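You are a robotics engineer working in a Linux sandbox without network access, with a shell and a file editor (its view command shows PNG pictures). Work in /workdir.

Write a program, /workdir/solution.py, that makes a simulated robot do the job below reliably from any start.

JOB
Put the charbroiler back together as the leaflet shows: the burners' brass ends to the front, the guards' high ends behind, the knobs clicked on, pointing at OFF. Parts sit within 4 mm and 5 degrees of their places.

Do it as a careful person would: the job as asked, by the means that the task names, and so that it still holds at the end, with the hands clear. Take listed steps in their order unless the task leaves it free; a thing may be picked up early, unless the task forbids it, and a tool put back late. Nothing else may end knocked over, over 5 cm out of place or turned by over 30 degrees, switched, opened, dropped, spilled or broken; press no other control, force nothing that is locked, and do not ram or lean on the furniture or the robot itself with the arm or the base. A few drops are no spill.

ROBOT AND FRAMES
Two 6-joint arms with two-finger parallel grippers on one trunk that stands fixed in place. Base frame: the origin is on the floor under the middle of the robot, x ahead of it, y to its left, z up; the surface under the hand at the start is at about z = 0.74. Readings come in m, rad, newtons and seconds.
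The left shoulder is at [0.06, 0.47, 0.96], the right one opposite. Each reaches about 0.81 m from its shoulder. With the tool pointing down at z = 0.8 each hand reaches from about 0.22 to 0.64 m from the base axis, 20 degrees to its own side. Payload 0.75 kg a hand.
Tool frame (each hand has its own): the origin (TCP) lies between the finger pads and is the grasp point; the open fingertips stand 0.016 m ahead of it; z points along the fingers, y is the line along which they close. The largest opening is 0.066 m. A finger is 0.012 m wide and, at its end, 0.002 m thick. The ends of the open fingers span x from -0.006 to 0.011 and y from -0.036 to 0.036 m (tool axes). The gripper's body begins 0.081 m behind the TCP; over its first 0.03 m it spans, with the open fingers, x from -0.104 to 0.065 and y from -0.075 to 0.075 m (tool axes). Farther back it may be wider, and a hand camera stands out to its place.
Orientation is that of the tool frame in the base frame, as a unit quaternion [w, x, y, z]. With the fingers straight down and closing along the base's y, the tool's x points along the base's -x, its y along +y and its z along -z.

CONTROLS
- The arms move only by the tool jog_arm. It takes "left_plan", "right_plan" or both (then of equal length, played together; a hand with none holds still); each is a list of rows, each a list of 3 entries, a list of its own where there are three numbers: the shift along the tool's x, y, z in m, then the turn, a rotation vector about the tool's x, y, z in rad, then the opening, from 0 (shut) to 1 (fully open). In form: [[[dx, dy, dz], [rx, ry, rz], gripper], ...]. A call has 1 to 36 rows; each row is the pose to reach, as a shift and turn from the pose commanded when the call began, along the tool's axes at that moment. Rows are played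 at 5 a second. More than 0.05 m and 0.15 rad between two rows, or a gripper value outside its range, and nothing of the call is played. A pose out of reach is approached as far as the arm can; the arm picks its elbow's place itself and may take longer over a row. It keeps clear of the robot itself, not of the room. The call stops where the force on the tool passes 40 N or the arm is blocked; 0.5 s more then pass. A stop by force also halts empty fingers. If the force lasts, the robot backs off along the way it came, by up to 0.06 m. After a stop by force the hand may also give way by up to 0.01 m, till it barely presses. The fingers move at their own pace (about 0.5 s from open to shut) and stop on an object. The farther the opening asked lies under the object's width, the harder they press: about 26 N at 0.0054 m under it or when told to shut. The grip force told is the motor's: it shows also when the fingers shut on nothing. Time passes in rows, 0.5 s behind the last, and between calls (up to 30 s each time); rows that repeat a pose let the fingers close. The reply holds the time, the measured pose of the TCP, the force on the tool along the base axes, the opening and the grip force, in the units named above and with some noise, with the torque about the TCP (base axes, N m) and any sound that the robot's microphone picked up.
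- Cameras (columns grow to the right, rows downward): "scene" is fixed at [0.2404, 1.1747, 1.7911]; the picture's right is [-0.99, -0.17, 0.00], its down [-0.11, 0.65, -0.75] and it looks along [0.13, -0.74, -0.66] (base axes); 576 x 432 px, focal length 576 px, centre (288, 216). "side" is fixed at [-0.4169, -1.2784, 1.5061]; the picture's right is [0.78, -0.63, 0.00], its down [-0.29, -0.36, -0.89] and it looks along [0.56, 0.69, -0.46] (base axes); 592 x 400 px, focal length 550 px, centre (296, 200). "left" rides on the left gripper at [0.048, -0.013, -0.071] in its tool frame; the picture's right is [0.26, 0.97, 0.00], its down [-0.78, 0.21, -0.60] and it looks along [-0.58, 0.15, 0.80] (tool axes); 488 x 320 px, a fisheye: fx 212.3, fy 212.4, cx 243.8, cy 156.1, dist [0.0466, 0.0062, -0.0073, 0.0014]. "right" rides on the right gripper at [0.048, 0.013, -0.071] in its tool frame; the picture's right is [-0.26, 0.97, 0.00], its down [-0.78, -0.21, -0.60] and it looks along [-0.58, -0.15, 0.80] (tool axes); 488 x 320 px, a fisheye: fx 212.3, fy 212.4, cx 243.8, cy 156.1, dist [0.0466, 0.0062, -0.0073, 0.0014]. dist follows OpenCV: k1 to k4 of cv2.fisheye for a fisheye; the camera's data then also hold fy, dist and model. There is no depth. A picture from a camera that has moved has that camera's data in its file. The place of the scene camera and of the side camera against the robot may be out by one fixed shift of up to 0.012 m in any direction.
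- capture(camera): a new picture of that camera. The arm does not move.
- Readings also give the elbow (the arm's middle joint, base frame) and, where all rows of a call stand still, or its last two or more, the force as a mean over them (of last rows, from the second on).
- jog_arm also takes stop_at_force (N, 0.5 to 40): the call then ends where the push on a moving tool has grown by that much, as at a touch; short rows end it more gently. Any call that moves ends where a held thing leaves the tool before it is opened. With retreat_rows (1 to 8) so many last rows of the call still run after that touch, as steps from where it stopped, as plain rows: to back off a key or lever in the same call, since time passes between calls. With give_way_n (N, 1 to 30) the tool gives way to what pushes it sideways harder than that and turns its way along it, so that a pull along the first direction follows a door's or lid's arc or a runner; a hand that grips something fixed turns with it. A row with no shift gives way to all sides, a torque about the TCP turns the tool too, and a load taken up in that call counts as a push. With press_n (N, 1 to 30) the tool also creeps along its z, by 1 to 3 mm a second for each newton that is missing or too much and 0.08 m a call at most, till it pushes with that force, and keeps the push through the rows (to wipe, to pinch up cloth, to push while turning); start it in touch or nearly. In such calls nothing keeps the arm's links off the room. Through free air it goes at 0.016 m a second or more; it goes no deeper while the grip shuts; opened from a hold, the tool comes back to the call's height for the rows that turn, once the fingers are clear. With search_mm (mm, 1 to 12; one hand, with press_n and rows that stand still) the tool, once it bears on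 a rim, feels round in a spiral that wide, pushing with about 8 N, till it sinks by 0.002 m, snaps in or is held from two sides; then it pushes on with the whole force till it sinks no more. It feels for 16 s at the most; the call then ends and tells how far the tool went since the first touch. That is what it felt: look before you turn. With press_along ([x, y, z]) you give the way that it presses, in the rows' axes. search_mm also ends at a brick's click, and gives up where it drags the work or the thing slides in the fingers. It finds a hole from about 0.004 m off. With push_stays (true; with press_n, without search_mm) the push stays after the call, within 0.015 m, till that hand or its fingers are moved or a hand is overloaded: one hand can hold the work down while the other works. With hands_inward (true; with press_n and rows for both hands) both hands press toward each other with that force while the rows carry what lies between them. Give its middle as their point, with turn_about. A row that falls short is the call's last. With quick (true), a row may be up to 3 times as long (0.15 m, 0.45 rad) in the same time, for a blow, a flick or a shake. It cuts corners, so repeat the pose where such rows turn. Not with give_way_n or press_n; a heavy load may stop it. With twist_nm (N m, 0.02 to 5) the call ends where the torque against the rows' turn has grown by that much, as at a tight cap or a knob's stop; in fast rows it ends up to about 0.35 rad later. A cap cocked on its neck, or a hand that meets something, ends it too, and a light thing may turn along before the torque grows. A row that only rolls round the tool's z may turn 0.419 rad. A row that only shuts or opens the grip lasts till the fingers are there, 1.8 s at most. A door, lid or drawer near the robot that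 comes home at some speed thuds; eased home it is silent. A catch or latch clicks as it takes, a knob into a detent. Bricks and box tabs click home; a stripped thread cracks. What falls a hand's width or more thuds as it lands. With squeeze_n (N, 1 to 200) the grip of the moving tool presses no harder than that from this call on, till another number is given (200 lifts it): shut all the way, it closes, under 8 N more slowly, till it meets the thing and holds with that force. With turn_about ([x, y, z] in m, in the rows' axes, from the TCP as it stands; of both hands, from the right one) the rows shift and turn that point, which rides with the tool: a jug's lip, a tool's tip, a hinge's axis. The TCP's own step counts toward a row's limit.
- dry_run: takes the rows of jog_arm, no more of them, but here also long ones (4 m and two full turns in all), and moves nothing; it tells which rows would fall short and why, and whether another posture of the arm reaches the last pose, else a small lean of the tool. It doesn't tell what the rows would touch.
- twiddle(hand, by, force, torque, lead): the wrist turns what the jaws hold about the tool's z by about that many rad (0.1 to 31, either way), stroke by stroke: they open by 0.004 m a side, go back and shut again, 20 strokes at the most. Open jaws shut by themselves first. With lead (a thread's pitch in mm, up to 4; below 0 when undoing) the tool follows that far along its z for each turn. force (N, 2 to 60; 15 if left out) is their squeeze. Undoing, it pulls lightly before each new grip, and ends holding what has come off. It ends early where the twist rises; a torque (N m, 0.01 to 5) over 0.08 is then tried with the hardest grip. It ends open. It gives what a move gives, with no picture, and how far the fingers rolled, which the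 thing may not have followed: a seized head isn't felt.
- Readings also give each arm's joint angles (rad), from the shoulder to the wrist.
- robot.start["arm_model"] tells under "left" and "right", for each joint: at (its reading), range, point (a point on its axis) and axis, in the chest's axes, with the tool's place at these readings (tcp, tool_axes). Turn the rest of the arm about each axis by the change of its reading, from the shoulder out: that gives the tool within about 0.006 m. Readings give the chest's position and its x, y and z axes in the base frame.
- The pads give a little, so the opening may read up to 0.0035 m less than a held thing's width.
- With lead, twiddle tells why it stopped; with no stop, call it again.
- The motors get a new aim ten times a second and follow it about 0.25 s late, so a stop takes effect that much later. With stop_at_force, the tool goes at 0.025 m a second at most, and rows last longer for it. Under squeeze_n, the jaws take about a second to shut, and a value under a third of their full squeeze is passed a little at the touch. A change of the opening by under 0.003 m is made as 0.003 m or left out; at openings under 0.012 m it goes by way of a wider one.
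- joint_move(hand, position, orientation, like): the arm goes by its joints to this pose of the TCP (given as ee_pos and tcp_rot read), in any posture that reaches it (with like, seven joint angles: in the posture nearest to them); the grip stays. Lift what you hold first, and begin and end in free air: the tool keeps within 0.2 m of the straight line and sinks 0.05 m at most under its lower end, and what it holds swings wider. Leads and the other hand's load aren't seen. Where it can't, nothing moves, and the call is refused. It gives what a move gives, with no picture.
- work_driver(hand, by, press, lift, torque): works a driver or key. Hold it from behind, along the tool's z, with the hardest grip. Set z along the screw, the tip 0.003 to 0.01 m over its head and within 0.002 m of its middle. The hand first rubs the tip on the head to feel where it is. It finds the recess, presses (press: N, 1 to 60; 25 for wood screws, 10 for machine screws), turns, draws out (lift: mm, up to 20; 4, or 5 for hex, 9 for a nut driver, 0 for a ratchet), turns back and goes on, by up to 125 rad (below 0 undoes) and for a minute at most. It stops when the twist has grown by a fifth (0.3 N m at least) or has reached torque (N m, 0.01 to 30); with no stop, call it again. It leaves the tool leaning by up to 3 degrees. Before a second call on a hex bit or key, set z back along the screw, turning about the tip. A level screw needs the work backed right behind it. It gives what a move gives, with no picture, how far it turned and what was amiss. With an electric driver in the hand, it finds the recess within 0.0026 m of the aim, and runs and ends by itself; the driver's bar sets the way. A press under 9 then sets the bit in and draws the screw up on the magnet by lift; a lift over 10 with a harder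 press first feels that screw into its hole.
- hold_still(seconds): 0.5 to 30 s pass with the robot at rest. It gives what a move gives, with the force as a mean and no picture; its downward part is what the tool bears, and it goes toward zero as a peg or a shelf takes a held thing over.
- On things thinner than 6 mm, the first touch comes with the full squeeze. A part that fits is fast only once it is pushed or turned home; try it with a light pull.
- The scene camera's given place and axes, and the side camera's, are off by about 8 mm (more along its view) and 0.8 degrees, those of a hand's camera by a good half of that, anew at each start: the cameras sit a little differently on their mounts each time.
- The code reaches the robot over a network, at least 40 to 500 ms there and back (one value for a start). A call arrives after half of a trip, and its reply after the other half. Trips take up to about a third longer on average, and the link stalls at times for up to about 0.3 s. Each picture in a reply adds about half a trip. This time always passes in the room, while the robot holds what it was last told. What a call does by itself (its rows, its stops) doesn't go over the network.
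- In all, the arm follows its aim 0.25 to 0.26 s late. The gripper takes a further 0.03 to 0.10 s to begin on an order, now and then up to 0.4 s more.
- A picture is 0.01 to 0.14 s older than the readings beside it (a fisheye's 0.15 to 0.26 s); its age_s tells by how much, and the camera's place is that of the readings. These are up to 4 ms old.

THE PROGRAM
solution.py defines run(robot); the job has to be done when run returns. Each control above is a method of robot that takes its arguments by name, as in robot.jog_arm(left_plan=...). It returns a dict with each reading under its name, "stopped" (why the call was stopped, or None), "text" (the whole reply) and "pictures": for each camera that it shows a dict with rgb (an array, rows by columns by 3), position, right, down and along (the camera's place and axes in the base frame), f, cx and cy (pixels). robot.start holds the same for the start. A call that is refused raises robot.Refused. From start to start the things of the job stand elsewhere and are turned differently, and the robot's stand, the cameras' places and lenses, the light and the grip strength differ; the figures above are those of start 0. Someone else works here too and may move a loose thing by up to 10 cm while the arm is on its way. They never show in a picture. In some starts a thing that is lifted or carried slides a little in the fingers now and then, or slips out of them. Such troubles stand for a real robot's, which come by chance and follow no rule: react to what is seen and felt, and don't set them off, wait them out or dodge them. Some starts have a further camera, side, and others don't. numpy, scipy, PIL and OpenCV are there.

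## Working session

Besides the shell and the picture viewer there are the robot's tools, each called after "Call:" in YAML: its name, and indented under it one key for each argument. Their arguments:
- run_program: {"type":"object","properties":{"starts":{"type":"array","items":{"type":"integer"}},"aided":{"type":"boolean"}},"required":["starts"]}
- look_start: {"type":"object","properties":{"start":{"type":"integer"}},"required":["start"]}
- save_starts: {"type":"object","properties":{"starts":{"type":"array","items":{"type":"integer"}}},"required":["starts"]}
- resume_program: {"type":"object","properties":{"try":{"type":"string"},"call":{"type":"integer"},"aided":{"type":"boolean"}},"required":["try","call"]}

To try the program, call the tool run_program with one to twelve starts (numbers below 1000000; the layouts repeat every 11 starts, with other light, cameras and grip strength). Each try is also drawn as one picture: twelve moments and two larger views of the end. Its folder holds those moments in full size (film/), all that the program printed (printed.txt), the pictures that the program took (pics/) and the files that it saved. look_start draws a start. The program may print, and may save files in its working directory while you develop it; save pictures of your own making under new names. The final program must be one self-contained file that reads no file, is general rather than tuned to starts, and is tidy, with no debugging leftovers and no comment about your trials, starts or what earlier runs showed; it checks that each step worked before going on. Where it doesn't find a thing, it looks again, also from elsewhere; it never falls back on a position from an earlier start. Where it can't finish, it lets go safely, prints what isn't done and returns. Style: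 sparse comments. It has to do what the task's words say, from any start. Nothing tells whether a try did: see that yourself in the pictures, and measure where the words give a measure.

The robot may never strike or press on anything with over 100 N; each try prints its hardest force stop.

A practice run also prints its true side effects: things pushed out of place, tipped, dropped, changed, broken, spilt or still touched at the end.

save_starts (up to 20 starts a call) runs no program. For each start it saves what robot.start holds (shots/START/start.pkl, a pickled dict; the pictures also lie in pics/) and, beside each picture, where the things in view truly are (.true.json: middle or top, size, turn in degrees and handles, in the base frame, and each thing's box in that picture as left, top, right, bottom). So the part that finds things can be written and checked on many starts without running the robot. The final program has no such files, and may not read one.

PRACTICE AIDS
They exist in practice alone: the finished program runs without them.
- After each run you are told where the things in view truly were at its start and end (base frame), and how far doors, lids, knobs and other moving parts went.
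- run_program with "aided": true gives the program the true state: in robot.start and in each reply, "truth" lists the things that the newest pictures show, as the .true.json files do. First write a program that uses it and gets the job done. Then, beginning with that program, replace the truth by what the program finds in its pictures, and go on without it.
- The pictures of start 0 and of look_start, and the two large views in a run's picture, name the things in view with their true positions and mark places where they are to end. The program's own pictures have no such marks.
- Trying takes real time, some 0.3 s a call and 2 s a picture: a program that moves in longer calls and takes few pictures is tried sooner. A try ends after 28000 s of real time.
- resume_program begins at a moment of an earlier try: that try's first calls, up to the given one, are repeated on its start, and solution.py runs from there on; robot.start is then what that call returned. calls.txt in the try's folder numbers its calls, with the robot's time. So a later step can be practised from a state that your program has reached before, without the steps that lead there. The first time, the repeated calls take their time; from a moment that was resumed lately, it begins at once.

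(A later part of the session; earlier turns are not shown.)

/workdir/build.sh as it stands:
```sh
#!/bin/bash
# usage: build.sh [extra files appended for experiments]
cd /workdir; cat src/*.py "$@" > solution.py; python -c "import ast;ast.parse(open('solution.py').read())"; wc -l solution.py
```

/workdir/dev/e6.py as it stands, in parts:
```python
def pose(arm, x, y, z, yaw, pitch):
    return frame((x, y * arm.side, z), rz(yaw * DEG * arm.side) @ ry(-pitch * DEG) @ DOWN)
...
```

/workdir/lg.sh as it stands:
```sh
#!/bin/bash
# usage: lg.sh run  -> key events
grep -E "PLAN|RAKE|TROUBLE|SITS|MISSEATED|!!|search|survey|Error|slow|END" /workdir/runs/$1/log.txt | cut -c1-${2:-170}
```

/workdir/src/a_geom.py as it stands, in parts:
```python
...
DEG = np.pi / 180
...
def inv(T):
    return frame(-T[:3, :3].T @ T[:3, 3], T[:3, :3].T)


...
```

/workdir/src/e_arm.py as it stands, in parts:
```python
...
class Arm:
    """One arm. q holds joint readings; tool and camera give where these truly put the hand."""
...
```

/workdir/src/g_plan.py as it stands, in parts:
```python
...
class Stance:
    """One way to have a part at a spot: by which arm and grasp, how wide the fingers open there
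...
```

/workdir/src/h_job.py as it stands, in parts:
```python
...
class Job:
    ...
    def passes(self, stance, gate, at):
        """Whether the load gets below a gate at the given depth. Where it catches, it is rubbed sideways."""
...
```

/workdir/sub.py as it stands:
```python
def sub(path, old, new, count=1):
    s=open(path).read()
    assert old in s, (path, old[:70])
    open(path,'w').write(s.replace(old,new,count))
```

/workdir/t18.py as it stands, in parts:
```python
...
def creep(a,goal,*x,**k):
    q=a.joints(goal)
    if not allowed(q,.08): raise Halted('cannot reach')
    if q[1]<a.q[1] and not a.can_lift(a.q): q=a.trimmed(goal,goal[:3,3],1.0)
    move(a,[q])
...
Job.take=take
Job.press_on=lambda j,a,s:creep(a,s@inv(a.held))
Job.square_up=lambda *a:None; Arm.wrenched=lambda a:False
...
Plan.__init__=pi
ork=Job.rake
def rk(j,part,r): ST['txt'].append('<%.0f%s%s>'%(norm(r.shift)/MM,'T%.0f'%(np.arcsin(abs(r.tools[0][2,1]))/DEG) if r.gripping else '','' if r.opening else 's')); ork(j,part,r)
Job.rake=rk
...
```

```bash
cd /workdir && python3 - <<'EOF'
from sub import sub
sub('t18.py',"Job.press_on=lambda j,a,s:creep(a,s@inv(a.held))","Job.press_on=lambda j,s:creep(s.arm,s.pose@inv(s.arm.held))")
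sub('t18.py',"if r.gripping else '',","if r.gripping else 'H%.0f'%(np.arccos(-r.tools[0][2,2])/DEG),")
sub('t18.py',"ork=Job.rake","""ofl=Stance.find_leeway
def fl(s,b):
    ofl(s,b)
    if V and s.spot.seat is not None: print('    leeway',np.round(np.array(s.leeway)/DEG,1))
Stance.find_leeway=fl
ork=Job.rake""")
EOF
(export OMP_NUM_THREADS=1; python3 t18.py 2 3 4 5 6 7 > o1.txt 2>&1 & V=1 python3 t18.py 8 9 10 11 12 > o2.txt 2>&1; wait; cat o1.txt o2.txt | grep -vE "^(burner|radiant|grate|guard|trough|knob|    leeway)" | cut -c1-170 | tail -30; grep leeway o2.txt | sort | uniq -c | sort -rn | head -20)
```

```text
2 bu10R bu6 bu11 bu6R bu3 ra3 ra5R ra2 <90H33> ra6R ra3 gr3 gr7R gr4 grinf <40T0> gr1 grinf <140T12> gr7R gr4 <30T36> <260T28> gr5 gu1 gu4R gu1 tr1 kn0 kn0 kn3R kn0 | rou
3 bu5 bu6R bu3 bu5R bu1 ra2 ra4R ra1 <120T7> ra3 gr3 gr6R gr3 gr0 grinf <130T0> gr4R gr2 <90T36> <300T36> gr1 gu1 gu3R gu1 tr1 kn0 kn0 kn2 | route 80 23s max 1.4 plan 18s
4 bu7R bu3 bu12R bu9 bu4R bu1 ra4R ra1 ra8 <110H33> ra4R ra1 gr2 gr9R gr6 gr3 grinf <150T0> gr8 <30T28> <330T36> gr1 gu3 gu4R gu1 tr1 kn0 kn0 kn0 | route 83 31s max 2.9 p
5 bu2 bu9R bu6 bu1 ra1 ra5R ra2 <70T7> ra1 gr3 gr5R gr2 gr1 grinf <110T0> gr4R gr0 <240T20> gr4R gr2 gu1 gu3R gu1 <90T24> tr1 kn0 kn1 kn3 | route 77 28s max 2.4 plan 19s 
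6 bu5 bu6R bu3 bu2 ra2 ra4R ra1 ra3 grinf <40T20> gr2 gr6R gr3 gr0 grinf <150T0> gr5R gr2 grinf <90T0> grinf <170T0> gr5R gr2 gu2 gu3R gu1 tr1 kn0 kn0 kn3R kn0 | route 81
7 bu6R bu2 bu6R bu3 bu4R bu1 ra4R ra1 ra7R ra3 <160H42> ra4R ra0 gr2 gr8 gr0 grinf <150T0> gr1 <30T36> <300T36> gr1 gu4R gu1 gu5 tr1 kn0 kn0 kn0 | route 84 24s max 1.4 pl
8 bu4 bu14R bu12 bu3 ra2 ra6R ra3 <120H33> ra2 gr4 gr6R gr3 gr3 <210T12> gr4R gr1 <140T36> grinf <200T12> gr7R gr4 gu1 gu4R gu1 tr1 kn0 kn0 kn3 | route 80 28s max 2.3 pla
9 bu2 bu10R bu7 bu1 ra1 ra5R ra2 <100T7> ra1 gr2 gr5R gr2 gr1 grinf <120T0> gr3R gr0 grinf <180T12> gr8R gr2 gu1 gu3R gu1 tr1 kn0 kn1 kn3R kn0 | route 81 33s max 2.9 plan
10 bu4 bu7R bu3 bu4 ra2 ra4R ra1 <100T7> ra3 gr8R gr2 gr6R gr3 gr0 grinf <100T0> gr4R gr1 <30T20> <200T36> gr2 gu2 gu3R gu1 tr1 kn0 kn0 kn3R kn0 | route 81 26s max 1.5 pl
11 bu4R bu1 bu5R bu1 bu4R bu0 ra4R ra1 ra5R ra2 ra5R ra0 gr2 gr4 gr0 grinf <150T0> gr1 <60T36> <240T36> gr0 gu3 gu4R gu0 tr1 kn0 kn0 kn0 | route 81 27s max 1.2 plan 19s m
12 bu4R bu2 bu6R bu4 bu4R bu1 ra3 ra4R ra1 <110H33> ra3R ra1 gr2 gr7R gr4 grinf gr0 grinf <100T0> gr2 <220T20> gr1 gu3 gu3R gu0 tr1 kn0 kn0 kn1 | route 81 24s max 1.2 pla
     46     leeway [-6.  6.]
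     25     leeway [-2.  2.]
      3     leeway [-6.  3.]
      3     leeway [-6.  2.]
      3     leeway [-2.  6.]
      2     leeway [-3.  6.]
      1     leeway [-4.5  6. ]
      1     leeway [-4.5  2. ]
      1     leeway [-1.  2.]
```

```bash
cd /workdir && ./build.sh dev/dbg.py
```

```text
2268 solution.py
```

Call:
run_program:
  starts: [35,36,37,39]
  aided: true

```text
start 35: the program ran to its end; ended at 108 s after 48 calls; force stops 0; side effects: none; picture: runs/028_start35/film.png
truly, at the start (base frame, m): tube burner middle [0.272, 0.256, 0.752], turned 3.0 degrees; flame radiant middle [0.53, 0.305, 0.753], turned 0.0 degrees; tube burner middle [0.367, 0.326, 0.752], turned 20.0 degrees; flame radiant middle [0.615, 0.333, 0.753], turned 5.0 degrees; tube burner middle [0.46, 0.319, 0.752], turned 3.0 degrees; flame radiant middle [0.692, 0.31, 0.753], turned 0.0 degrees; cast iron grate middle [0.33, -0.361, 0.752], turned 2.0 degrees; cast iron grate middle [0.431, -0.349, 0.752], turned -5.0 degrees; cast iron grate middle [0.529, -0.345, 0.752], turned 1.0 degrees; cast iron grate middle [0.628, -0.352, 0.752], turned -5.0 degrees; cast iron grate middle [0.762, -0.427, 0.752], turned 26.0 degrees; splash guard middle [0.468, 0.497, 0.781], turned -85.0 degrees; splash guard middle [0.473, 0.629, 0.781], turned 111.0 degrees; grease trough middle [0.663, -0.637, 0.76], turned -1.0 degrees; gas knob middle [0.323, -0.551, 0.755], turned -104.0 degrees; gas knob middle [0.456, -0.526, 0.755], turned -109.0 degrees
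truly, at the end (base frame, m): tube burner middle [0.272, 0.256, 0.752], turned 3.0 degrees; flame radiant middle [0.53, 0.305, 0.753], turned 0.0 degrees; tube burner middle [0.367, 0.326, 0.752], turned 20.0 degrees; flame radiant middle [0.615, 0.333, 0.753], turned 5.0 degrees; tube burner middle [0.46, 0.319, 0.752], turned 3.0 degrees; flame radiant middle [0.692, 0.31, 0.753], turned 0.0 degrees; cast iron grate middle [0.33, -0.361, 0.752], turned 2.0 degrees; cast iron grate middle [0.431, -0.349, 0.752], turned -5.0 degrees; cast iron grate middle [0.529, -0.345, 0.752], turned 1.0 degrees; cast iron grate middle [0.628, -0.352, 0.752], turned -5.0 degrees; cast iron grate middle [0.762, -0.427, 0.752], turned 26.0 degrees; splash guard middle [0.468, 0.497, 0.781], turned -85.0 degrees; splash guard middle [0.473, 0.629, 0.781], turned 111.0 degrees; grease trough middle [0.663, -0.637, 0.76], turned -1.0 degrees; gas knob middle [0.323, -0.551, 0.755], turned -104.0 degrees; gas knob middle [0.456, -0.526, 0.755], turned -109.0 degrees
~~~~~~~~~^^
  File "solution.py", line 2102, in run
    if self.attempt(self.survey):
       ~~~~~~~~~~~~^^^^^^^^^^^^^
  File "solution.py", line 2095, in attempt
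    step(*arguments)
    ~~~~^^^^^^^^^^^^
  File "solution.py", line 2151, in <lambda>
    old = getattr(cls, name); setattr(cls, name, lambda *a, **k: f(old, *a, **k))
                                                                 ~^^^^^^^^^^^^^^
  File "solution.py", line 2166, in _
    A, B = map(np.array, zip(*[(a, c) for a, c in pairs if norm(a - c) < .03]))
    ^^^^
ValueError: not enough values to unpack (expected 2, got 0)

seated 000000 calls 48 sim 108 cpu 82

start 36: the program ran to its end; ended at 2088 s after 925 calls; force stops 0; side effects: none; picture: runs/028_start36/film.png
truly, at the start (base frame, m): tube burner middle [0.25, 0.279, 0.752], turned 4.0 degrees; flame radiant middle [0.479, 0.31, 0.753], turned -4.0 degrees; tube burner middle [0.338, 0.29, 0.752], turned 7.0 degrees; flame radiant middle [0.562, 0.313, 0.753], turned 3.0 degrees; tube burner middle [0.4, 0.328, 0.752], turned -5.0 degrees; flame radiant middle [0.7, 0.314, 0.753], turned -170.0 degrees; cast iron grate middle [0.246, -0.357, 0.752], turned 9.0 degrees; cast iron grate middle [0.382, -0.367, 0.752], turned 5.0 degrees; cast iron grate middle [0.475, -0.338, 0.752], turned 1.0 degrees; cast iron grate middle [0.586, -0.339, 0.752], turned -2.0 degrees; cast iron grate middle [0.75, -0.237, 0.752], turned -178.0 degrees; splash guard middle [0.456, 0.466, 0.781], turned -92.0 degrees; splash guard middle [0.403, 0.566, 0.781], turned -107.0 degrees; grease trough middle [0.67, -0.588, 0.76], turned -28.0 degrees; gas knob middle [0.287, -0.523, 0.755], turned 56.0 degrees; gas knob middle [0.362, -0.54, 0.755], turned -63.0 degrees
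truly, at the end (base frame, m): flame radiant middle [0.521, 0.079, 0.835], turned 90.0 degrees; tube burner middle [0.521, -0.119, 0.802], turned -90.0 degrees; flame radiant middle [0.52, -0.12, 0.835], turned -90.0 degrees; tube burner middle [0.52, 0.079, 0.802], turned -90.0 degrees; flame radiant middle [0.52, -0.019, 0.835], turned -90.0 degrees; cast iron grate middle [0.52, -0.14, 0.868], turned 91.0 degrees; cast iron grate middle [0.52, 0.099, 0.868], turned -90.0 degrees; cast iron grate middle [0.521, -0.08, 0.868], turned -90.0 degrees; cast iron grate middle [0.519, 0.04, 0.868], turned 90.0 degrees; cast iron grate middle [0.52, -0.019, 0.868], turned 90.0 degrees; splash guard middle [0.52, 0.139, 0.927], turned -90.0 degrees; splash guard middle [0.521, -0.179, 0.927], turned -90.0 degrees; grease trough middle [0.355, -0.021, 0.82], turned 90.0 degrees; gas knob middle [0.288, 0.08, 0.836], turned -90.0 degrees; gas knob middle [0.288, -0.12, 0.836], turned -90.0 degrees; gas knob middle [0.288, -0.02, 0.836], turned -90.0 degrees
the right arm met something
the right arm met something
all parts are in place
seated 335213 calls 925 sim 2088 cpu 250

start 37: the program ran to its end; ended at 2113 s after 981 calls; force stops 0; side effects: none; picture: runs/028_start37/film.png
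truly, at the start (base frame, m): tube burner middle [0.266, 0.234, 0.752], turned -9.0 degrees; flame radiant middle [0.516, 0.248, 0.753], turned -2.0 degrees; tube burner middle [0.35, 0.264, 0.752], turned -10.0 degrees; flame radiant middle [0.609, 0.263, 0.753], turned -2.0 degrees; tube burner middle [0.435, 0.287, 0.752], turned 6.0 degrees; flame radiant middle [0.684, 0.277, 0.753], turned 3.0 degrees; cast iron grate middle [0.319, -0.398, 0.752], turned -14.0 degrees; cast iron grate middle [0.436, -0.408, 0.752], turned -5.0 degrees; cast iron grate middle [0.525, -0.411, 0.752], turned 0.0 degrees; cast iron grate middle [0.607, -0.384, 0.752], turned -3.0 degrees; cast iron grate middle [0.771, -0.473, 0.752], turned 153.0 degrees; splash guard middle [0.516, 0.425, 0.781], turned -93.0 degrees; splash guard middle [0.523, 0.554, 0.781], turned -98.0 degrees; grease trough middle [0.442, -0.672, 0.76], turned -166.0 degrees; gas knob middle [0.325, -0.561, 0.755], turned -91.0 degrees; gas knob middle [0.412, -0.587, 0.755], turned 176.0 degrees
truly, at the end (base frame, m): tube burner middle [0.571, -0.069, 0.802], turned -90.0 degrees; flame radiant middle [0.571, -0.172, 0.835], turned -90.0 degrees; tube burner middle [0.57, -0.17, 0.802], turned -90.0 degrees; flame radiant middle [0.569, 0.03, 0.835], turned 90.0 degrees; tube burner middle [0.57, 0.029, 0.802], turned -90.0 degrees; flame radiant middle [0.571, -0.071, 0.835], turned -90.0 degrees; cast iron grate middle [0.571, -0.191, 0.868], turned 90.0 degrees; cast iron grate middle [0.571, 0.05, 0.868], turned 90.0 degrees; cast iron grate middle [0.571, -0.13, 0.868], turned -90.0 degrees; cast iron grate middle [0.569, -0.01, 0.868], turned -90.0 degrees; cast iron grate middle [0.571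, -0.069, 0.868], turned 90.0 degrees; splash guard middle [0.572, 0.089, 0.927], turned -90.0 degrees; splash guard middle [0.571, -0.229, 0.927], turned -90.0 degrees; grease trough middle [0.404, -0.069, 0.82], turned -90.0 degrees; gas knob middle [0.338, -0.17, 0.836], turned -90.0 degrees; gas knob middle [0.338, 0.03, 0.836], turned -91.0 degrees
the right arm met something
the right arm met something
a guard caught on its wall
all parts are in place
seated 335213 calls 981 sim 2113 cpu 266

start 39: the program ran to its end; ended at 1908 s after 941 calls; force stops 0; side effects: none; picture: runs/028_start39/film.png
truly, at the start (base frame, m): tube burner middle [0.263, 0.283, 0.752], turned 171.0 degrees; flame radiant middle [0.473, 0.283, 0.753], turned -1.0 degrees; tube burner middle [0.343, 0.322, 0.752], turned -2.0 degrees; flame radiant middle [0.548, 0.3, 0.753], turned -2.0 degrees; tube burner middle [0.405, 0.297, 0.752], turned 6.0 degrees; flame radiant middle [0.652, 0.382, 0.753], turned 12.0 degrees; cast iron grate middle [0.236, -0.345, 0.752], turned -1.0 degrees; cast iron grate middle [0.36, -0.356, 0.752], turned 8.0 degrees; cast iron grate middle [0.472, -0.344, 0.752], turned -7.0 degrees; cast iron grate middle [0.699, -0.322, 0.752], turned 93.0 degrees; cast iron grate middle [0.697, -0.423, 0.752], turned 97.0 degrees; splash guard middle [0.418, 0.48, 0.781], turned -93.0 degrees; splash guard middle [0.426, 0.543, 0.781], turned -89.0 degrees; grease trough middle [0.609, -0.603, 0.76], turned -15.0 degrees; gas knob middle [0.244, -0.509, 0.755], turned -144.0 degrees; gas knob middle [0.38, -0.572, 0.755], turned 119.0 degrees
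truly, at the end (base frame, m): tube burner middle [0.52, -0.121, 0.802], turned -90.0 degrees; flame radiant middle [0.521, 0.079, 0.835], turned 90.0 degrees; flame radiant middle [0.52, -0.119, 0.835], turned -90.0 degrees; tube burner middle [0.519, 0.08, 0.802], turned -90.0 degrees; flame radiant middle [0.52, -0.019, 0.835], turned 90.0 degrees; cast iron grate middle [0.521, -0.141, 0.868], turned 90.0 degrees; cast iron grate middle [0.521, 0.101, 0.868], turned -90.0 degrees; cast iron grate middle [0.521, -0.081, 0.868], turned -90.0 degrees; cast iron grate middle [0.521, -0.02, 0.868], turned 90.0 degrees; cast iron grate middle [0.521, 0.041, 0.868], turned -90.0 degrees; splash guard middle [0.521, -0.179, 0.927], turned -90.0 degrees; splash guard middle [0.521, 0.139, 0.927], turned -90.0 degrees; grease trough middle [0.355, -0.02, 0.82], turned 90.0 degrees; gas knob middle [0.288, 0.08, 0.836], turned -90.0 degrees; gas knob middle [0.288, -0.12, 0.836], turned -90.0 degrees; gas knob middle [0.288, -0.02, 0.836], turned -90.0 degrees
a guard caught on its wall
all parts are in place
seated 335213 calls 941 sim 1908 cpu 264
```

```bash
cd /workdir && head -3 runs/028_start35/log.txt | cut -c1-200; for r in 36 37 39; do echo == $r; ./lg.sh 028_start$r 210 | grep -E "survey|TROUBLE|MISS|!!|slow|RAKE" | grep -v "snap\|click" | sed 's/the commanded pose.*//' ; done; grep -h " W " runs/02[4-8]*/log.txt | cut -c1-110 | head -30
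```

```text
  48 search 17 found; missing {} 
  48 survey {} body [597.2 -55.4] -1.33 cpu 82
  48 Traceback (most recent call last):
== 36
  48 survey {} body [524.8 -20.4] 0.30 cpu 80
 306 RAKE radiant (array([-128.,  -24.,    0.]), 0.066, True) [25, 25, 25, 25, 25, 25]
 481 RAKE grate (array([-140.,    4.,    0.]), 0.026000000000000002, True) [0, 0, 0, 0, 0, 0]
 551 RAKE grate (array([  4., -90.,  -0.]), 0.026000000000000002, True) [37, 37, 37, 37]
 559 !! jog_arm stopped in row 10 (right hand): the held thing left the tool; 
 559 TROUBLE the right arm met something
 560 RAKE grate (array([  4., -90.,  -0.]), 0.026000000000000002, True) [37, 37, 37, 37]
 564 RAKE grate (array([  7., -90.,  -0.]), 0.026000000000000002, True) [37, 37, 37, 37]
 574 RAKE grate (array([-319.,  -28.,    0.]), 0.026000000000000002, True) [39, 39, 39, 39, 39, 39, 39, 39, 39, 39, 39, 39]
 583 !! jog_arm stopped in row 9 (right hand): the held thing left the tool; 
 583 TROUBLE the right arm met something
 584 RAKE grate (array([-140.,  -11.,    0.]), 0.026000000000000002, True) [37, 37, 37, 37, 37, 37]
 588 RAKE grate (array([-80.,  -9.,   0.]), 0.026000000000000002, True) [39, 39, 39, 39]
 600 RAKE grate (array([-248.,  -31.,    0.]), 0.026000000000000002, True) [31, 31, 31, 31, 31, 31, 31, 31, 31, 31]
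 760 MISSEATED guard [-2.8 -0.1  1.7 -1.1 -0.8  0.3] true-mine [ 5.1 -1.3  0.4] yaw -0.3
 856 !! jog_arm None right joints allow a turn about the tool's z of: [2.094, -3.84] / the right tool went since the first touch: [0.0011, -0.0046, -0.0003]
 863 !! jog_arm stopped in row 4 (right hand): it sank and bears again, or is held from two sides; 
 887 !! jog_arm stopped in row 4 (right hand): it sank and bears again, or is held from two sides; 
 917 !! jog_arm stopped in row 4 (right hand): it sank and bears again, or is held from two sides; 
== 37
  48 survey {} body [597.5 -51. ] 0.82 cpu 83
 325 RAKE radiant (array([-130.,   -8.,    0.]), 0.056, False) [33, 24, 18, 12, 6, 6]
 513 RAKE grate (array([-180.,    7.,    0.]), 0.026000000000000002, True) [0, 0, 0, 0, 0, 0, 0]
 563 RAKE grate (array([13., 27.,  0.]), 0.026000000000000002, True) [36, 36]
 577 RAKE grate (array([-354.,   67.,    0.]), 0.026000000000000002, True) [52, 52, 52, 52, 52, 52, 52, 52, 52, 52, 52, 52, 52]
 585 !! jog_arm stopped in row 9 (right hand): the held thing left the tool; 
 585 TROUBLE the right arm met something
 586 RAKE grate (array([-354.,   65.,    0.]), 0.026000000000000002, True) [52, 52, 52, 52, 52, 52, 52, 52, 52, 52, 52, 52, 52]
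 595 !! jog_arm stopped in row 9 (right hand): the held thing left the tool; 
 595 TROUBLE the right arm met something
 596 RAKE grate (array([-363.,   72.,    0.]), 0.026000000000000002, True) [42, 42, 42, 42, 42, 42, 42, 42, 42, 42, 42, 42, 42, 42]
 780 TROUBLE a guard caught on its wall
 899 !! jog_arm stopped in row 4 (right hand): it sank and bears again, or is held from two sides; 
 931 !! jog_arm None right joints allow a turn about the tool's z of: [1.92, -4.014] / the right tool went since the first touch: [-0.0001, -0.0015, -0.0008]
 945 !! jog_arm stopped in row 4 (right hand): it sank and bears again, or is held from two sides; 
 973 !! jog_arm stopped in row 4 (right hand): it sank and bears again, or is held from two sides; 
== 39
  48 survey {} body [512.4 -15.1] -0.01 cpu 84
 350 RAKE grate (array([39., 10.,  0.]), 0.026000000000000002, True) [20, 20, 20]
 497 RAKE grate (array([-149.,  -17.,   -0.]), 0.026000000000000002, True) [8, 8, 8, 8, 8, 8]
 564 RAKE grate (array([-90.,  -4.,  -0.]), 0.026000000000000002, True) [16, 16, 16, 16]
 577 RAKE grate (array([ -79., -151.,    0.]), 0.026000000000000002, True) [8, 8, 8, 8, 8, 8, 8]
 734 TROUBLE a guard caught on its wall
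 841 !! jog_arm None right joints allow a turn about the tool's z of: [4.887, -1.047] / the right tool went since the first touch: [0.0027, -0.0039, -0.0006]
 855 !! jog_arm stopped in row 4 (right hand): it sank and bears again, or is held from two sides; 
 880 !! jog_arm stopped in row 4 (right hand): it sank and bears again, or is held from two sides; 
 933 !! jog_arm stopped in row 4 (left hand): it sank and bears again, or is held from two sides; 
  48 W [  5.6 -18.3   0.    0.    0.   -0.2] rms 0.9 true body [ 519.8 -119.4] -0.06
  48 W [23.6 17.9  0.   0.   0.  -0.1] rms 0.6 true body [518.5 -69.6] -0.16
  48 W [27.6  1.5  0.   0.   0.  -1.1] rms 0.8 true body [568.6 -19.2] 0.06
  48 W [16.4 26.9  0.   0.   0.  -0.6] rms 1.0 true body [518.7 -19.7] 0.03
  48 W [23.4 18.4  0.   0.   0.  -0.1] rms 0.8 true body [518.2 -69.5] -0.18
  48 W [26.8  1.   0.   0.   0.  -1.1] rms 0.6 true body [568.8 -19. ] 0.02
  48 W [-10.3  -4.2   0.    0.    0.   -0.1] rms 0.6 true body [569.2 -69.4] -0.04
  48 W [  1.5 -12.1   0.    0.    0.   -0.4] rms 0.8 true body [519.3  30.3] 0.00
  48 W [-8.9 12.4  0.   0.   0.  -0.7] rms 0.7 true body [519.3 -19.8] -0.01
  48 W [ 3.6 -5.4  0.   0.   0.  -0.5] rms 0.8 true body [ 569.  -119.2] -0.01
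  48 W [-20.   13.9   0.    0.    0.    0.2] rms 0.7 true body [519.7  30.3] -0.05
  48 W [ 6.5  5.7  0.   0.   0.  -0.9] rms 0.7 true body [ 519.4 -119.6] -0.06
  48 W [-4.5 -0.1  0.   0.   0.   0. ] rms 0.6 true body [519.4 -69.7] -0.06
  48 W [-8.9 -6.1  0.   0.   0.   0. ] rms 0.6 true body [569.2 -19.7] -0.02
  48 W [-5.8  4.1  0.   0.   0.  -0.4] rms 0.8 true body [519.  -19.4] -0.05
  48 W [-27.   -9.5   0.    0.    0.   -0.9] rms 0.5 true body [569.6 -70.2] -0.11
  48 W [ 9.8 -7.6  0.   0.   0.  -0.3] rms 0.9 true body [519.1  30.5] -0.08
  48 W [-5.4  3.5  0.   0.   0.  -0.3] rms 0.8 true body [519.2 -19.7] -0.00
  48 W [-27.1  -9.8   0.    0.    0.   -0.9] rms 0.5 true body [569.6 -70. ] -0.07
  48 W [ 7.  -3.6  0.   0.   0.  -0.1] rms 0.9 true body [519.4 -19.4] -0.09
```

```bash
cd /workdir && ls && wc -l src/* && cat build.sh && cat dev/dbg.py
```

```text
arm1.py
ba0.pkl
ba0.py
ba1.pkl
ba1.py
ba2.pkl
ba2.py
ba3.pkl
ba3.py
build.sh
cal.pkl
cam.py
dev
e1.py
fba.pkl
fba.py
gen1.py
gen2.py
lag.py
lg.sh
lr.sh
lt.sh
mont.py
o1.txt
o2.txt
off.py
pics
runs
scan.py
shots
solution.py
src
start0
sub.py
t.py
t1.py
t10.py
t11.py
t12.py
t13.py
t14.py
t15.py
t16.py
t17.py
t18.py
t19.py
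t2.py
t20.py
t21.py
t22.py
t23.py
t24.py
t25.py
t26.py
t27.py
t28.py
t29.py
t3.py
t30.py
t31.py
t32.py
t33.py
t34.py
t35.py
t36.py
t37.py
t38.py
t39.py
t4.py
t40.py
t5.py
t6.py
t7.py
t8.py
t9.py
view
zoom.py
   174 src/a_geom.py
   184 src/b_shapes.py
   215 src/c_vision.py
   101 src/d_search.py
   323 src/e_arm.py
   290 src/f_bench.py
   370 src/g_plan.py
   456 src/h_job.py
  2113 total
#!/bin/bash
# usage: build.sh [extra files appended for experiments]
cd /workdir; cat src/*.py "$@" > solution.py; python -c "import ast;ast.parse(open('solution.py').read())"; wc -l solution.py


# ======== development hooks
import pickle, time, traceback
np.set_printoptions(precision=1, suppress=True, linewidth=200)
KNAME = {'tube burner': 'burner', 'flame radiant': 'radiant', 'cast iron grate': 'grate', 'splash guard': 'guard', 'grease trough': 'trough', 'gas knob': 'knob'}
class Spy:
    def __init__(s, robot): s.r, s.start, s.Refused, s.n, s.truth, s.last, s.t = robot, robot.start, robot.Refused, 0, robot.start.get('truth'), robot.start, 0
    def __getattr__(s, name):
        def call(**kw):
            s.n += 1
            r = getattr(s.r, name)(**kw)
            if name == 'capture': s.truth, s.raw = r.get('truth'), r['pictures'][kw['camera']]
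            else:
                s.last, s.t = r, r.get('time_s', s.t)
                extra = [l for l in r['text'].split('\n') if any(w in l.lower() for w in ('sound', 'heard', 'click', 'thud', 'reach', 'short', 'left the', 'slid'))]
                if r.get('stopped') or extra or len(kw) > 1 and name == 'jog_arm': log('!!', name, r.get('stopped'), ' / '.join(l for l in r['text'].split('\n') if not l.startswith(('left_', 'right_', 'chest', 'time_s')))[:330])
            return r
        return call
SPY = None; W = np.eye(4); DUMP = []; JOB = None
def log(*a): print('%4d' % SPY.n, *a, flush=True, file=OUT)
def true_poses():
    return [(KNAME[t['name']], flat(t['centre'][0], t['centre'][1], (t['yaw'] + (0 if t['name'] == 'grease trough' else 90)) * DEG, t['foot_top_z'][0]), t) for t in SPY.truth or [] if t['name'] in KNAME]
def versus(part):
    c = [(norm((inv(W) @ T)[:3, 3] - part.pose[:3, 3]), inv(W) @ T, t) for k, T, t in true_poses() if k == part.kind.name]
    if not c: return ''
    d, T, t = min(c, key=lambda x: x[0])
    if d > .06: return 'true: none near'
    T = min((T @ u for u in part.kind.turns), key=lambda U: norm(U - part.pose))
    mid = carry(part.pose, (part.kind.shape.low + part.kind.shape.high) / 2)
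    e = (np.r_[T[:2, 3], t['centre'][2]] - mid) @ rz(yaw_of(part.pose))
    return 'true-mine %s yaw %.1f' % (e / MM, wrap(yaw_of(T) - yaw_of(part.pose)) / DEG)
def desc(s):
    G = s.grasp; rel = inv(s.spot.pose) @ s.pose
    return '%s p%.0f r%.0f o%.0f w%.0f t%.0f z%.0f op%.1f h%.0f' % (s.arm.hand[0], np.arcsin(G[2, 0]) / DEG, np.arcsin(G[2, 1]) / DEG, carry(G, FINGERTIP - (0, 0, .004))[0] / MM, s.width / MM, np.arcsin(rel[2, 1]) / DEG, rel[2, 3] / MM, (s.opening - s.width) / 2 / MM, s.hover / MM)
def hook(cls, name):
    def deco(f):
        old = getattr(cls, name); setattr(cls, name, lambda *a, **k: f(old, *a, **k))
    return deco
def tw(T): d = untwist(T); return np.r_[d[:3] / MM, d[3:] / DEG]
FITS = []
@hook(Fit, '__init__')
def _(old, s, pic, shape, guess, cov, *a, **k):
    old(s, pic, shape, guess, cov, *a, **k); FITS.append((shape, s, guess)); del FITS[:-30]
@hook(Job, 'survey')
def _(old, job):
    global W, JOB
    JOB = job; old(job); b = job.bench
    log('survey', {k.name: b.missing(k) for k in KINDS if b.missing(k)}, 'body', b.body[:2, 3] / MM, '%.2f' % (yaw_of(b.body) / DEG), 'cpu %.0f' % time.process_time())
    tr = [(KNAME[t['name']], np.array(t['centre'][:2])) for t in SPY.start.get('truth') or [] if t['name'] in KNAME]
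    if tr:
        pairs = [(p.pose[:2, 3], min((c for k, c in tr if k == p.kind.name), key=lambda c: norm(c - p.pose[:2, 3]), default=np.zeros(2))) for p in b.parts]
        A, B = map(np.array, zip(*[(a, c) for a, c in pairs if norm(a - c) < .03]))
        a, c = A - A.mean(0), B - B.mean(0); yaw = np.arctan2((a[:, 0] * c[:, 1] - a[:, 1] * c[:, 0]).sum(), (a * c).sum())
        W = frame(np.r_[B.mean(0) - rz(yaw)[:2, :2] @ A.mean(0), 0], rz(yaw))
        log('W', tw(W), 'rms %.1f' % (np.sqrt(((A @ W[:2, :2].T + W[:2, 3] - B) ** 2).mean()) / MM), 'true body', (W @ b.body)[:2, 3] / MM, '%.2f' % (yaw_of(W @ b.body) / DEG))
TARGET = None
@hook(Bench, 'look')
def _(old, b, arm, *a, **k):
    before, held = arm.tool(), arm.held; del FITS[:]
    v = old(b, arm, *a, **k)
    f = [f for s, f, g in FITS if s is BODY]
    txt = 'look ' + ('body n%d s%.2f' % (f[-1].count, f[-1].support) if f else '') + ' dtool %s' % tw(inv(before) @ arm.tool())
    if arm.part:
        f = [f for s, f, g in FITS if s is arm.part.kind.shape]
        if f: txt += ' | load s%.2f/%d d%s' % (arm.load_support, len(f), tw(inv(PADS) @ arm.held @ inv(held) @ PADS))
        if TARGET is not None: m = arm.part.kind.misfit(arm.part.pose, TARGET) / MM; txt += ' | x%.1f y%.1f,%.1f z%.1f,%.1f' % (m[:, 0].mean(), *m[:, 1], *m[:, 2])
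        txt += ' ' + versus(arm.part)
    log(txt)
    DUMP.append(dict(n=SPY.n, raw=SPY.raw, hand=arm.hand, q=arm.q, camera=v.camera, cov=v.cov, mount=arm.mount, opening=arm.opening, held=arm.held, load=b.parts.index(arm.part) if arm.part else None, body=b.body, parts=[(p.kind.name, p.pose, p.seat) for p in b.parts], truth=SPY.truth, W=W))
    return v
@hook(Bench, 'measure')
def _(old, b, part, *a, **k):
    before = part.pose; del FITS[:]
    ok = old(b, part, *a, **k); f = max((f for s, f, g in FITS if s is part.kind.shape), key=lambda f: f.merit)
    log('measure', part.kind.name, bool(ok), 'n%d s%.2f' % (f.count, f.support), 'd', tw(inv(before) @ part.pose), versus(part)); return ok
@hook(Plan, '__init__')
def _(old, P, b, part, *a, **k):
    t = time.process_time(); old(P, b, part, *a, **k)
    log('PLAN', part.kind.name, (part.pose[:3, 3] / MM).round(), 'cost %.1f %.1fs' % (P.cost, time.process_time() - t), 'seat', P.steps[-1].spot.seat if P.steps else None, ' | '.join(desc(s) for s in P.steps))
@hook(Job, 'put')
def _(old, job, part, stance):
    global TARGET
    TARGET = stance.pose
    try: return old(job, part, stance)
    finally: TARGET = None
@hook(Arm, 'set_fingers')
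def _(old, arm, w):
    before = arm.tool(); old(arm, w)
    if w == 0 or arm.part: log('fingers %.1f -> %.1f' % (w / MM, arm.opening / MM), 'F%.0f' % SPY.last[arm.hand + '_gripper_force'], 'moved', tw(inv(before) @ arm.tool()))
@hook(Arm, 'creep')
def _(old, arm, goal, point=None, *a, **k):
    old(arm, goal, point, *a, **k)
    p = goal[:3, 3] if point is None else point
    if VERBOSE: log('  creep err', (carry(arm.tool() @ inv(goal), p) - p) / MM, untwist(arm.tool() @ inv(goal))[3:] / DEG)
MOVES = []
@hook(Arm, 'move')
def _(old, arm, path, pace=FAST, touching=False):
    q0, c0, side = arm.q, unchain(arm.command), arm.play.side
    try: old(arm, path, pace, touching)
    except Halted: snap('halt', hand=arm.hand, q0=q0, path=path); raise
    MOVES.append(dict(n=SPY.n, t=SPY.t, hand=arm.hand, q0=q0, c0=c0, side0=side, side=arm.play.side, path=np.array(path), c=unchain(arm.command), q=arm.q, pace=pace, rest=0, free=not touching, load=arm.part and arm.part.kind.name, held=arm.held, force=SPY.last[arm.hand + '_wrist_force']))
@hook(Rake, '__init__')
def _(old, r, b, part):
    old(r, b, part); log('RAKE', part.kind.name, ((r.shift / MM).round(), r.opening, r.gripping) if r.tools else None, [round(np.arccos(-T[2, 2]) / DEG) for T in r.tools])
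def snap(why, **more):
    b = JOB.bench
    arms = [{k: v for k, v in a.__dict__.items() if k not in ('robot', 'play', 'part', 'sights')} for a in b.arms]
    SNAPS.append(dict(n=SPY.n, why=why, body=b.body, far=b.far, wide=b.wide, parts=[(p.kind.name, p.pose, p.seat, p.level, p.home) for p in b.parts], arms=arms, loads=[b.parts.index(a.part) if a.part in b.parts else None for a in b.arms], **more))
SNAPS = []
old_route = find_route
def find_route(bench, arm, goal, *a, **k):
    t = time.process_time()
    try: r = old_route(bench, arm, goal, *a, **k)
    except Halted: snap('route', hand=arm.hand, goal=goal); raise
    if time.process_time() - t > 3: log('slow route %.1f' % (time.process_time() - t))
    return r
@hook(Job, 'recover')
def _(old, job, trouble):
    log('TROUBLE', trouble); snap('trouble'); old(job, trouble)
@hook(Job, 'sits')
def _(old, job, part, arm):
    wanted = part.pose; ok = old(job, part, arm)
    log('SITS' if ok else 'MISSEATED', part.kind.name, tw(inv(wanted) @ part.pose), versus(part)); return ok
@hook(Job, 'advance')
def _(old, job, kind):
    snap('advance'); old(job, kind)
@hook(Bench, 'search_table')
def _(old, b, *a, **k):
    n = len(b.parts); old(b, *a, **k)
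    log('search', len(b.parts) - n, 'found; missing', {k.name: b.missing(k) for k in KINDS if b.missing(k)}, [(p.kind.name, (p.pose[:2, 3] / MM).round(), versus(p)) for p in b.parts[n:]] if n else '')
@hook(Bench, 'search_heaps')
def _(old, b, *a, **k):
    n = len(b.parts); old(b, *a, **k)
    log('search heaps', [(p.kind.name, (p.pose[:3, 3] / MM).round(), p.level, versus(p)) for p in b.parts[n:]])
@hook(Job, 'install')
def _(old, job, kind):
    return old(job, kind) if not ONLY or kind.name in ONLY else True
def report():
    if not JOB or JOB.bench.body is None: return
    b = JOB.bench
    print('seated', ''.join(str(sum(p.seat is not None for p in b.parts if p.kind is k)) for k in KINDS), 'calls', SPY.n, 'sim %.0f cpu %.0f' % (SPY.t, time.process_time()))
ONLY = ()
VERBOSE = True
main = run
def run(robot):
    global SPY
    SPY = Spy(robot)
    global OUT
    OUT = open('log.txt', 'w')
    try: main(SPY)
    except Exception: print(traceback.format_exc()[-600:]); log(traceback.format_exc())
    log('END sim %.0f s cpu %.0f s' % (SPY.t, time.process_time()))
    report(); pickle.dump(dict(snaps=SNAPS, start={k: v for k, v in robot.start.items() if k != 'pictures'}, W=W), open('snaps.pkl', 'wb'))
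    pickle.dump(DUMP, open('dump.pkl', 'wb')); pickle.dump(MOVES, open('moves.pkl', 'wb'))
```

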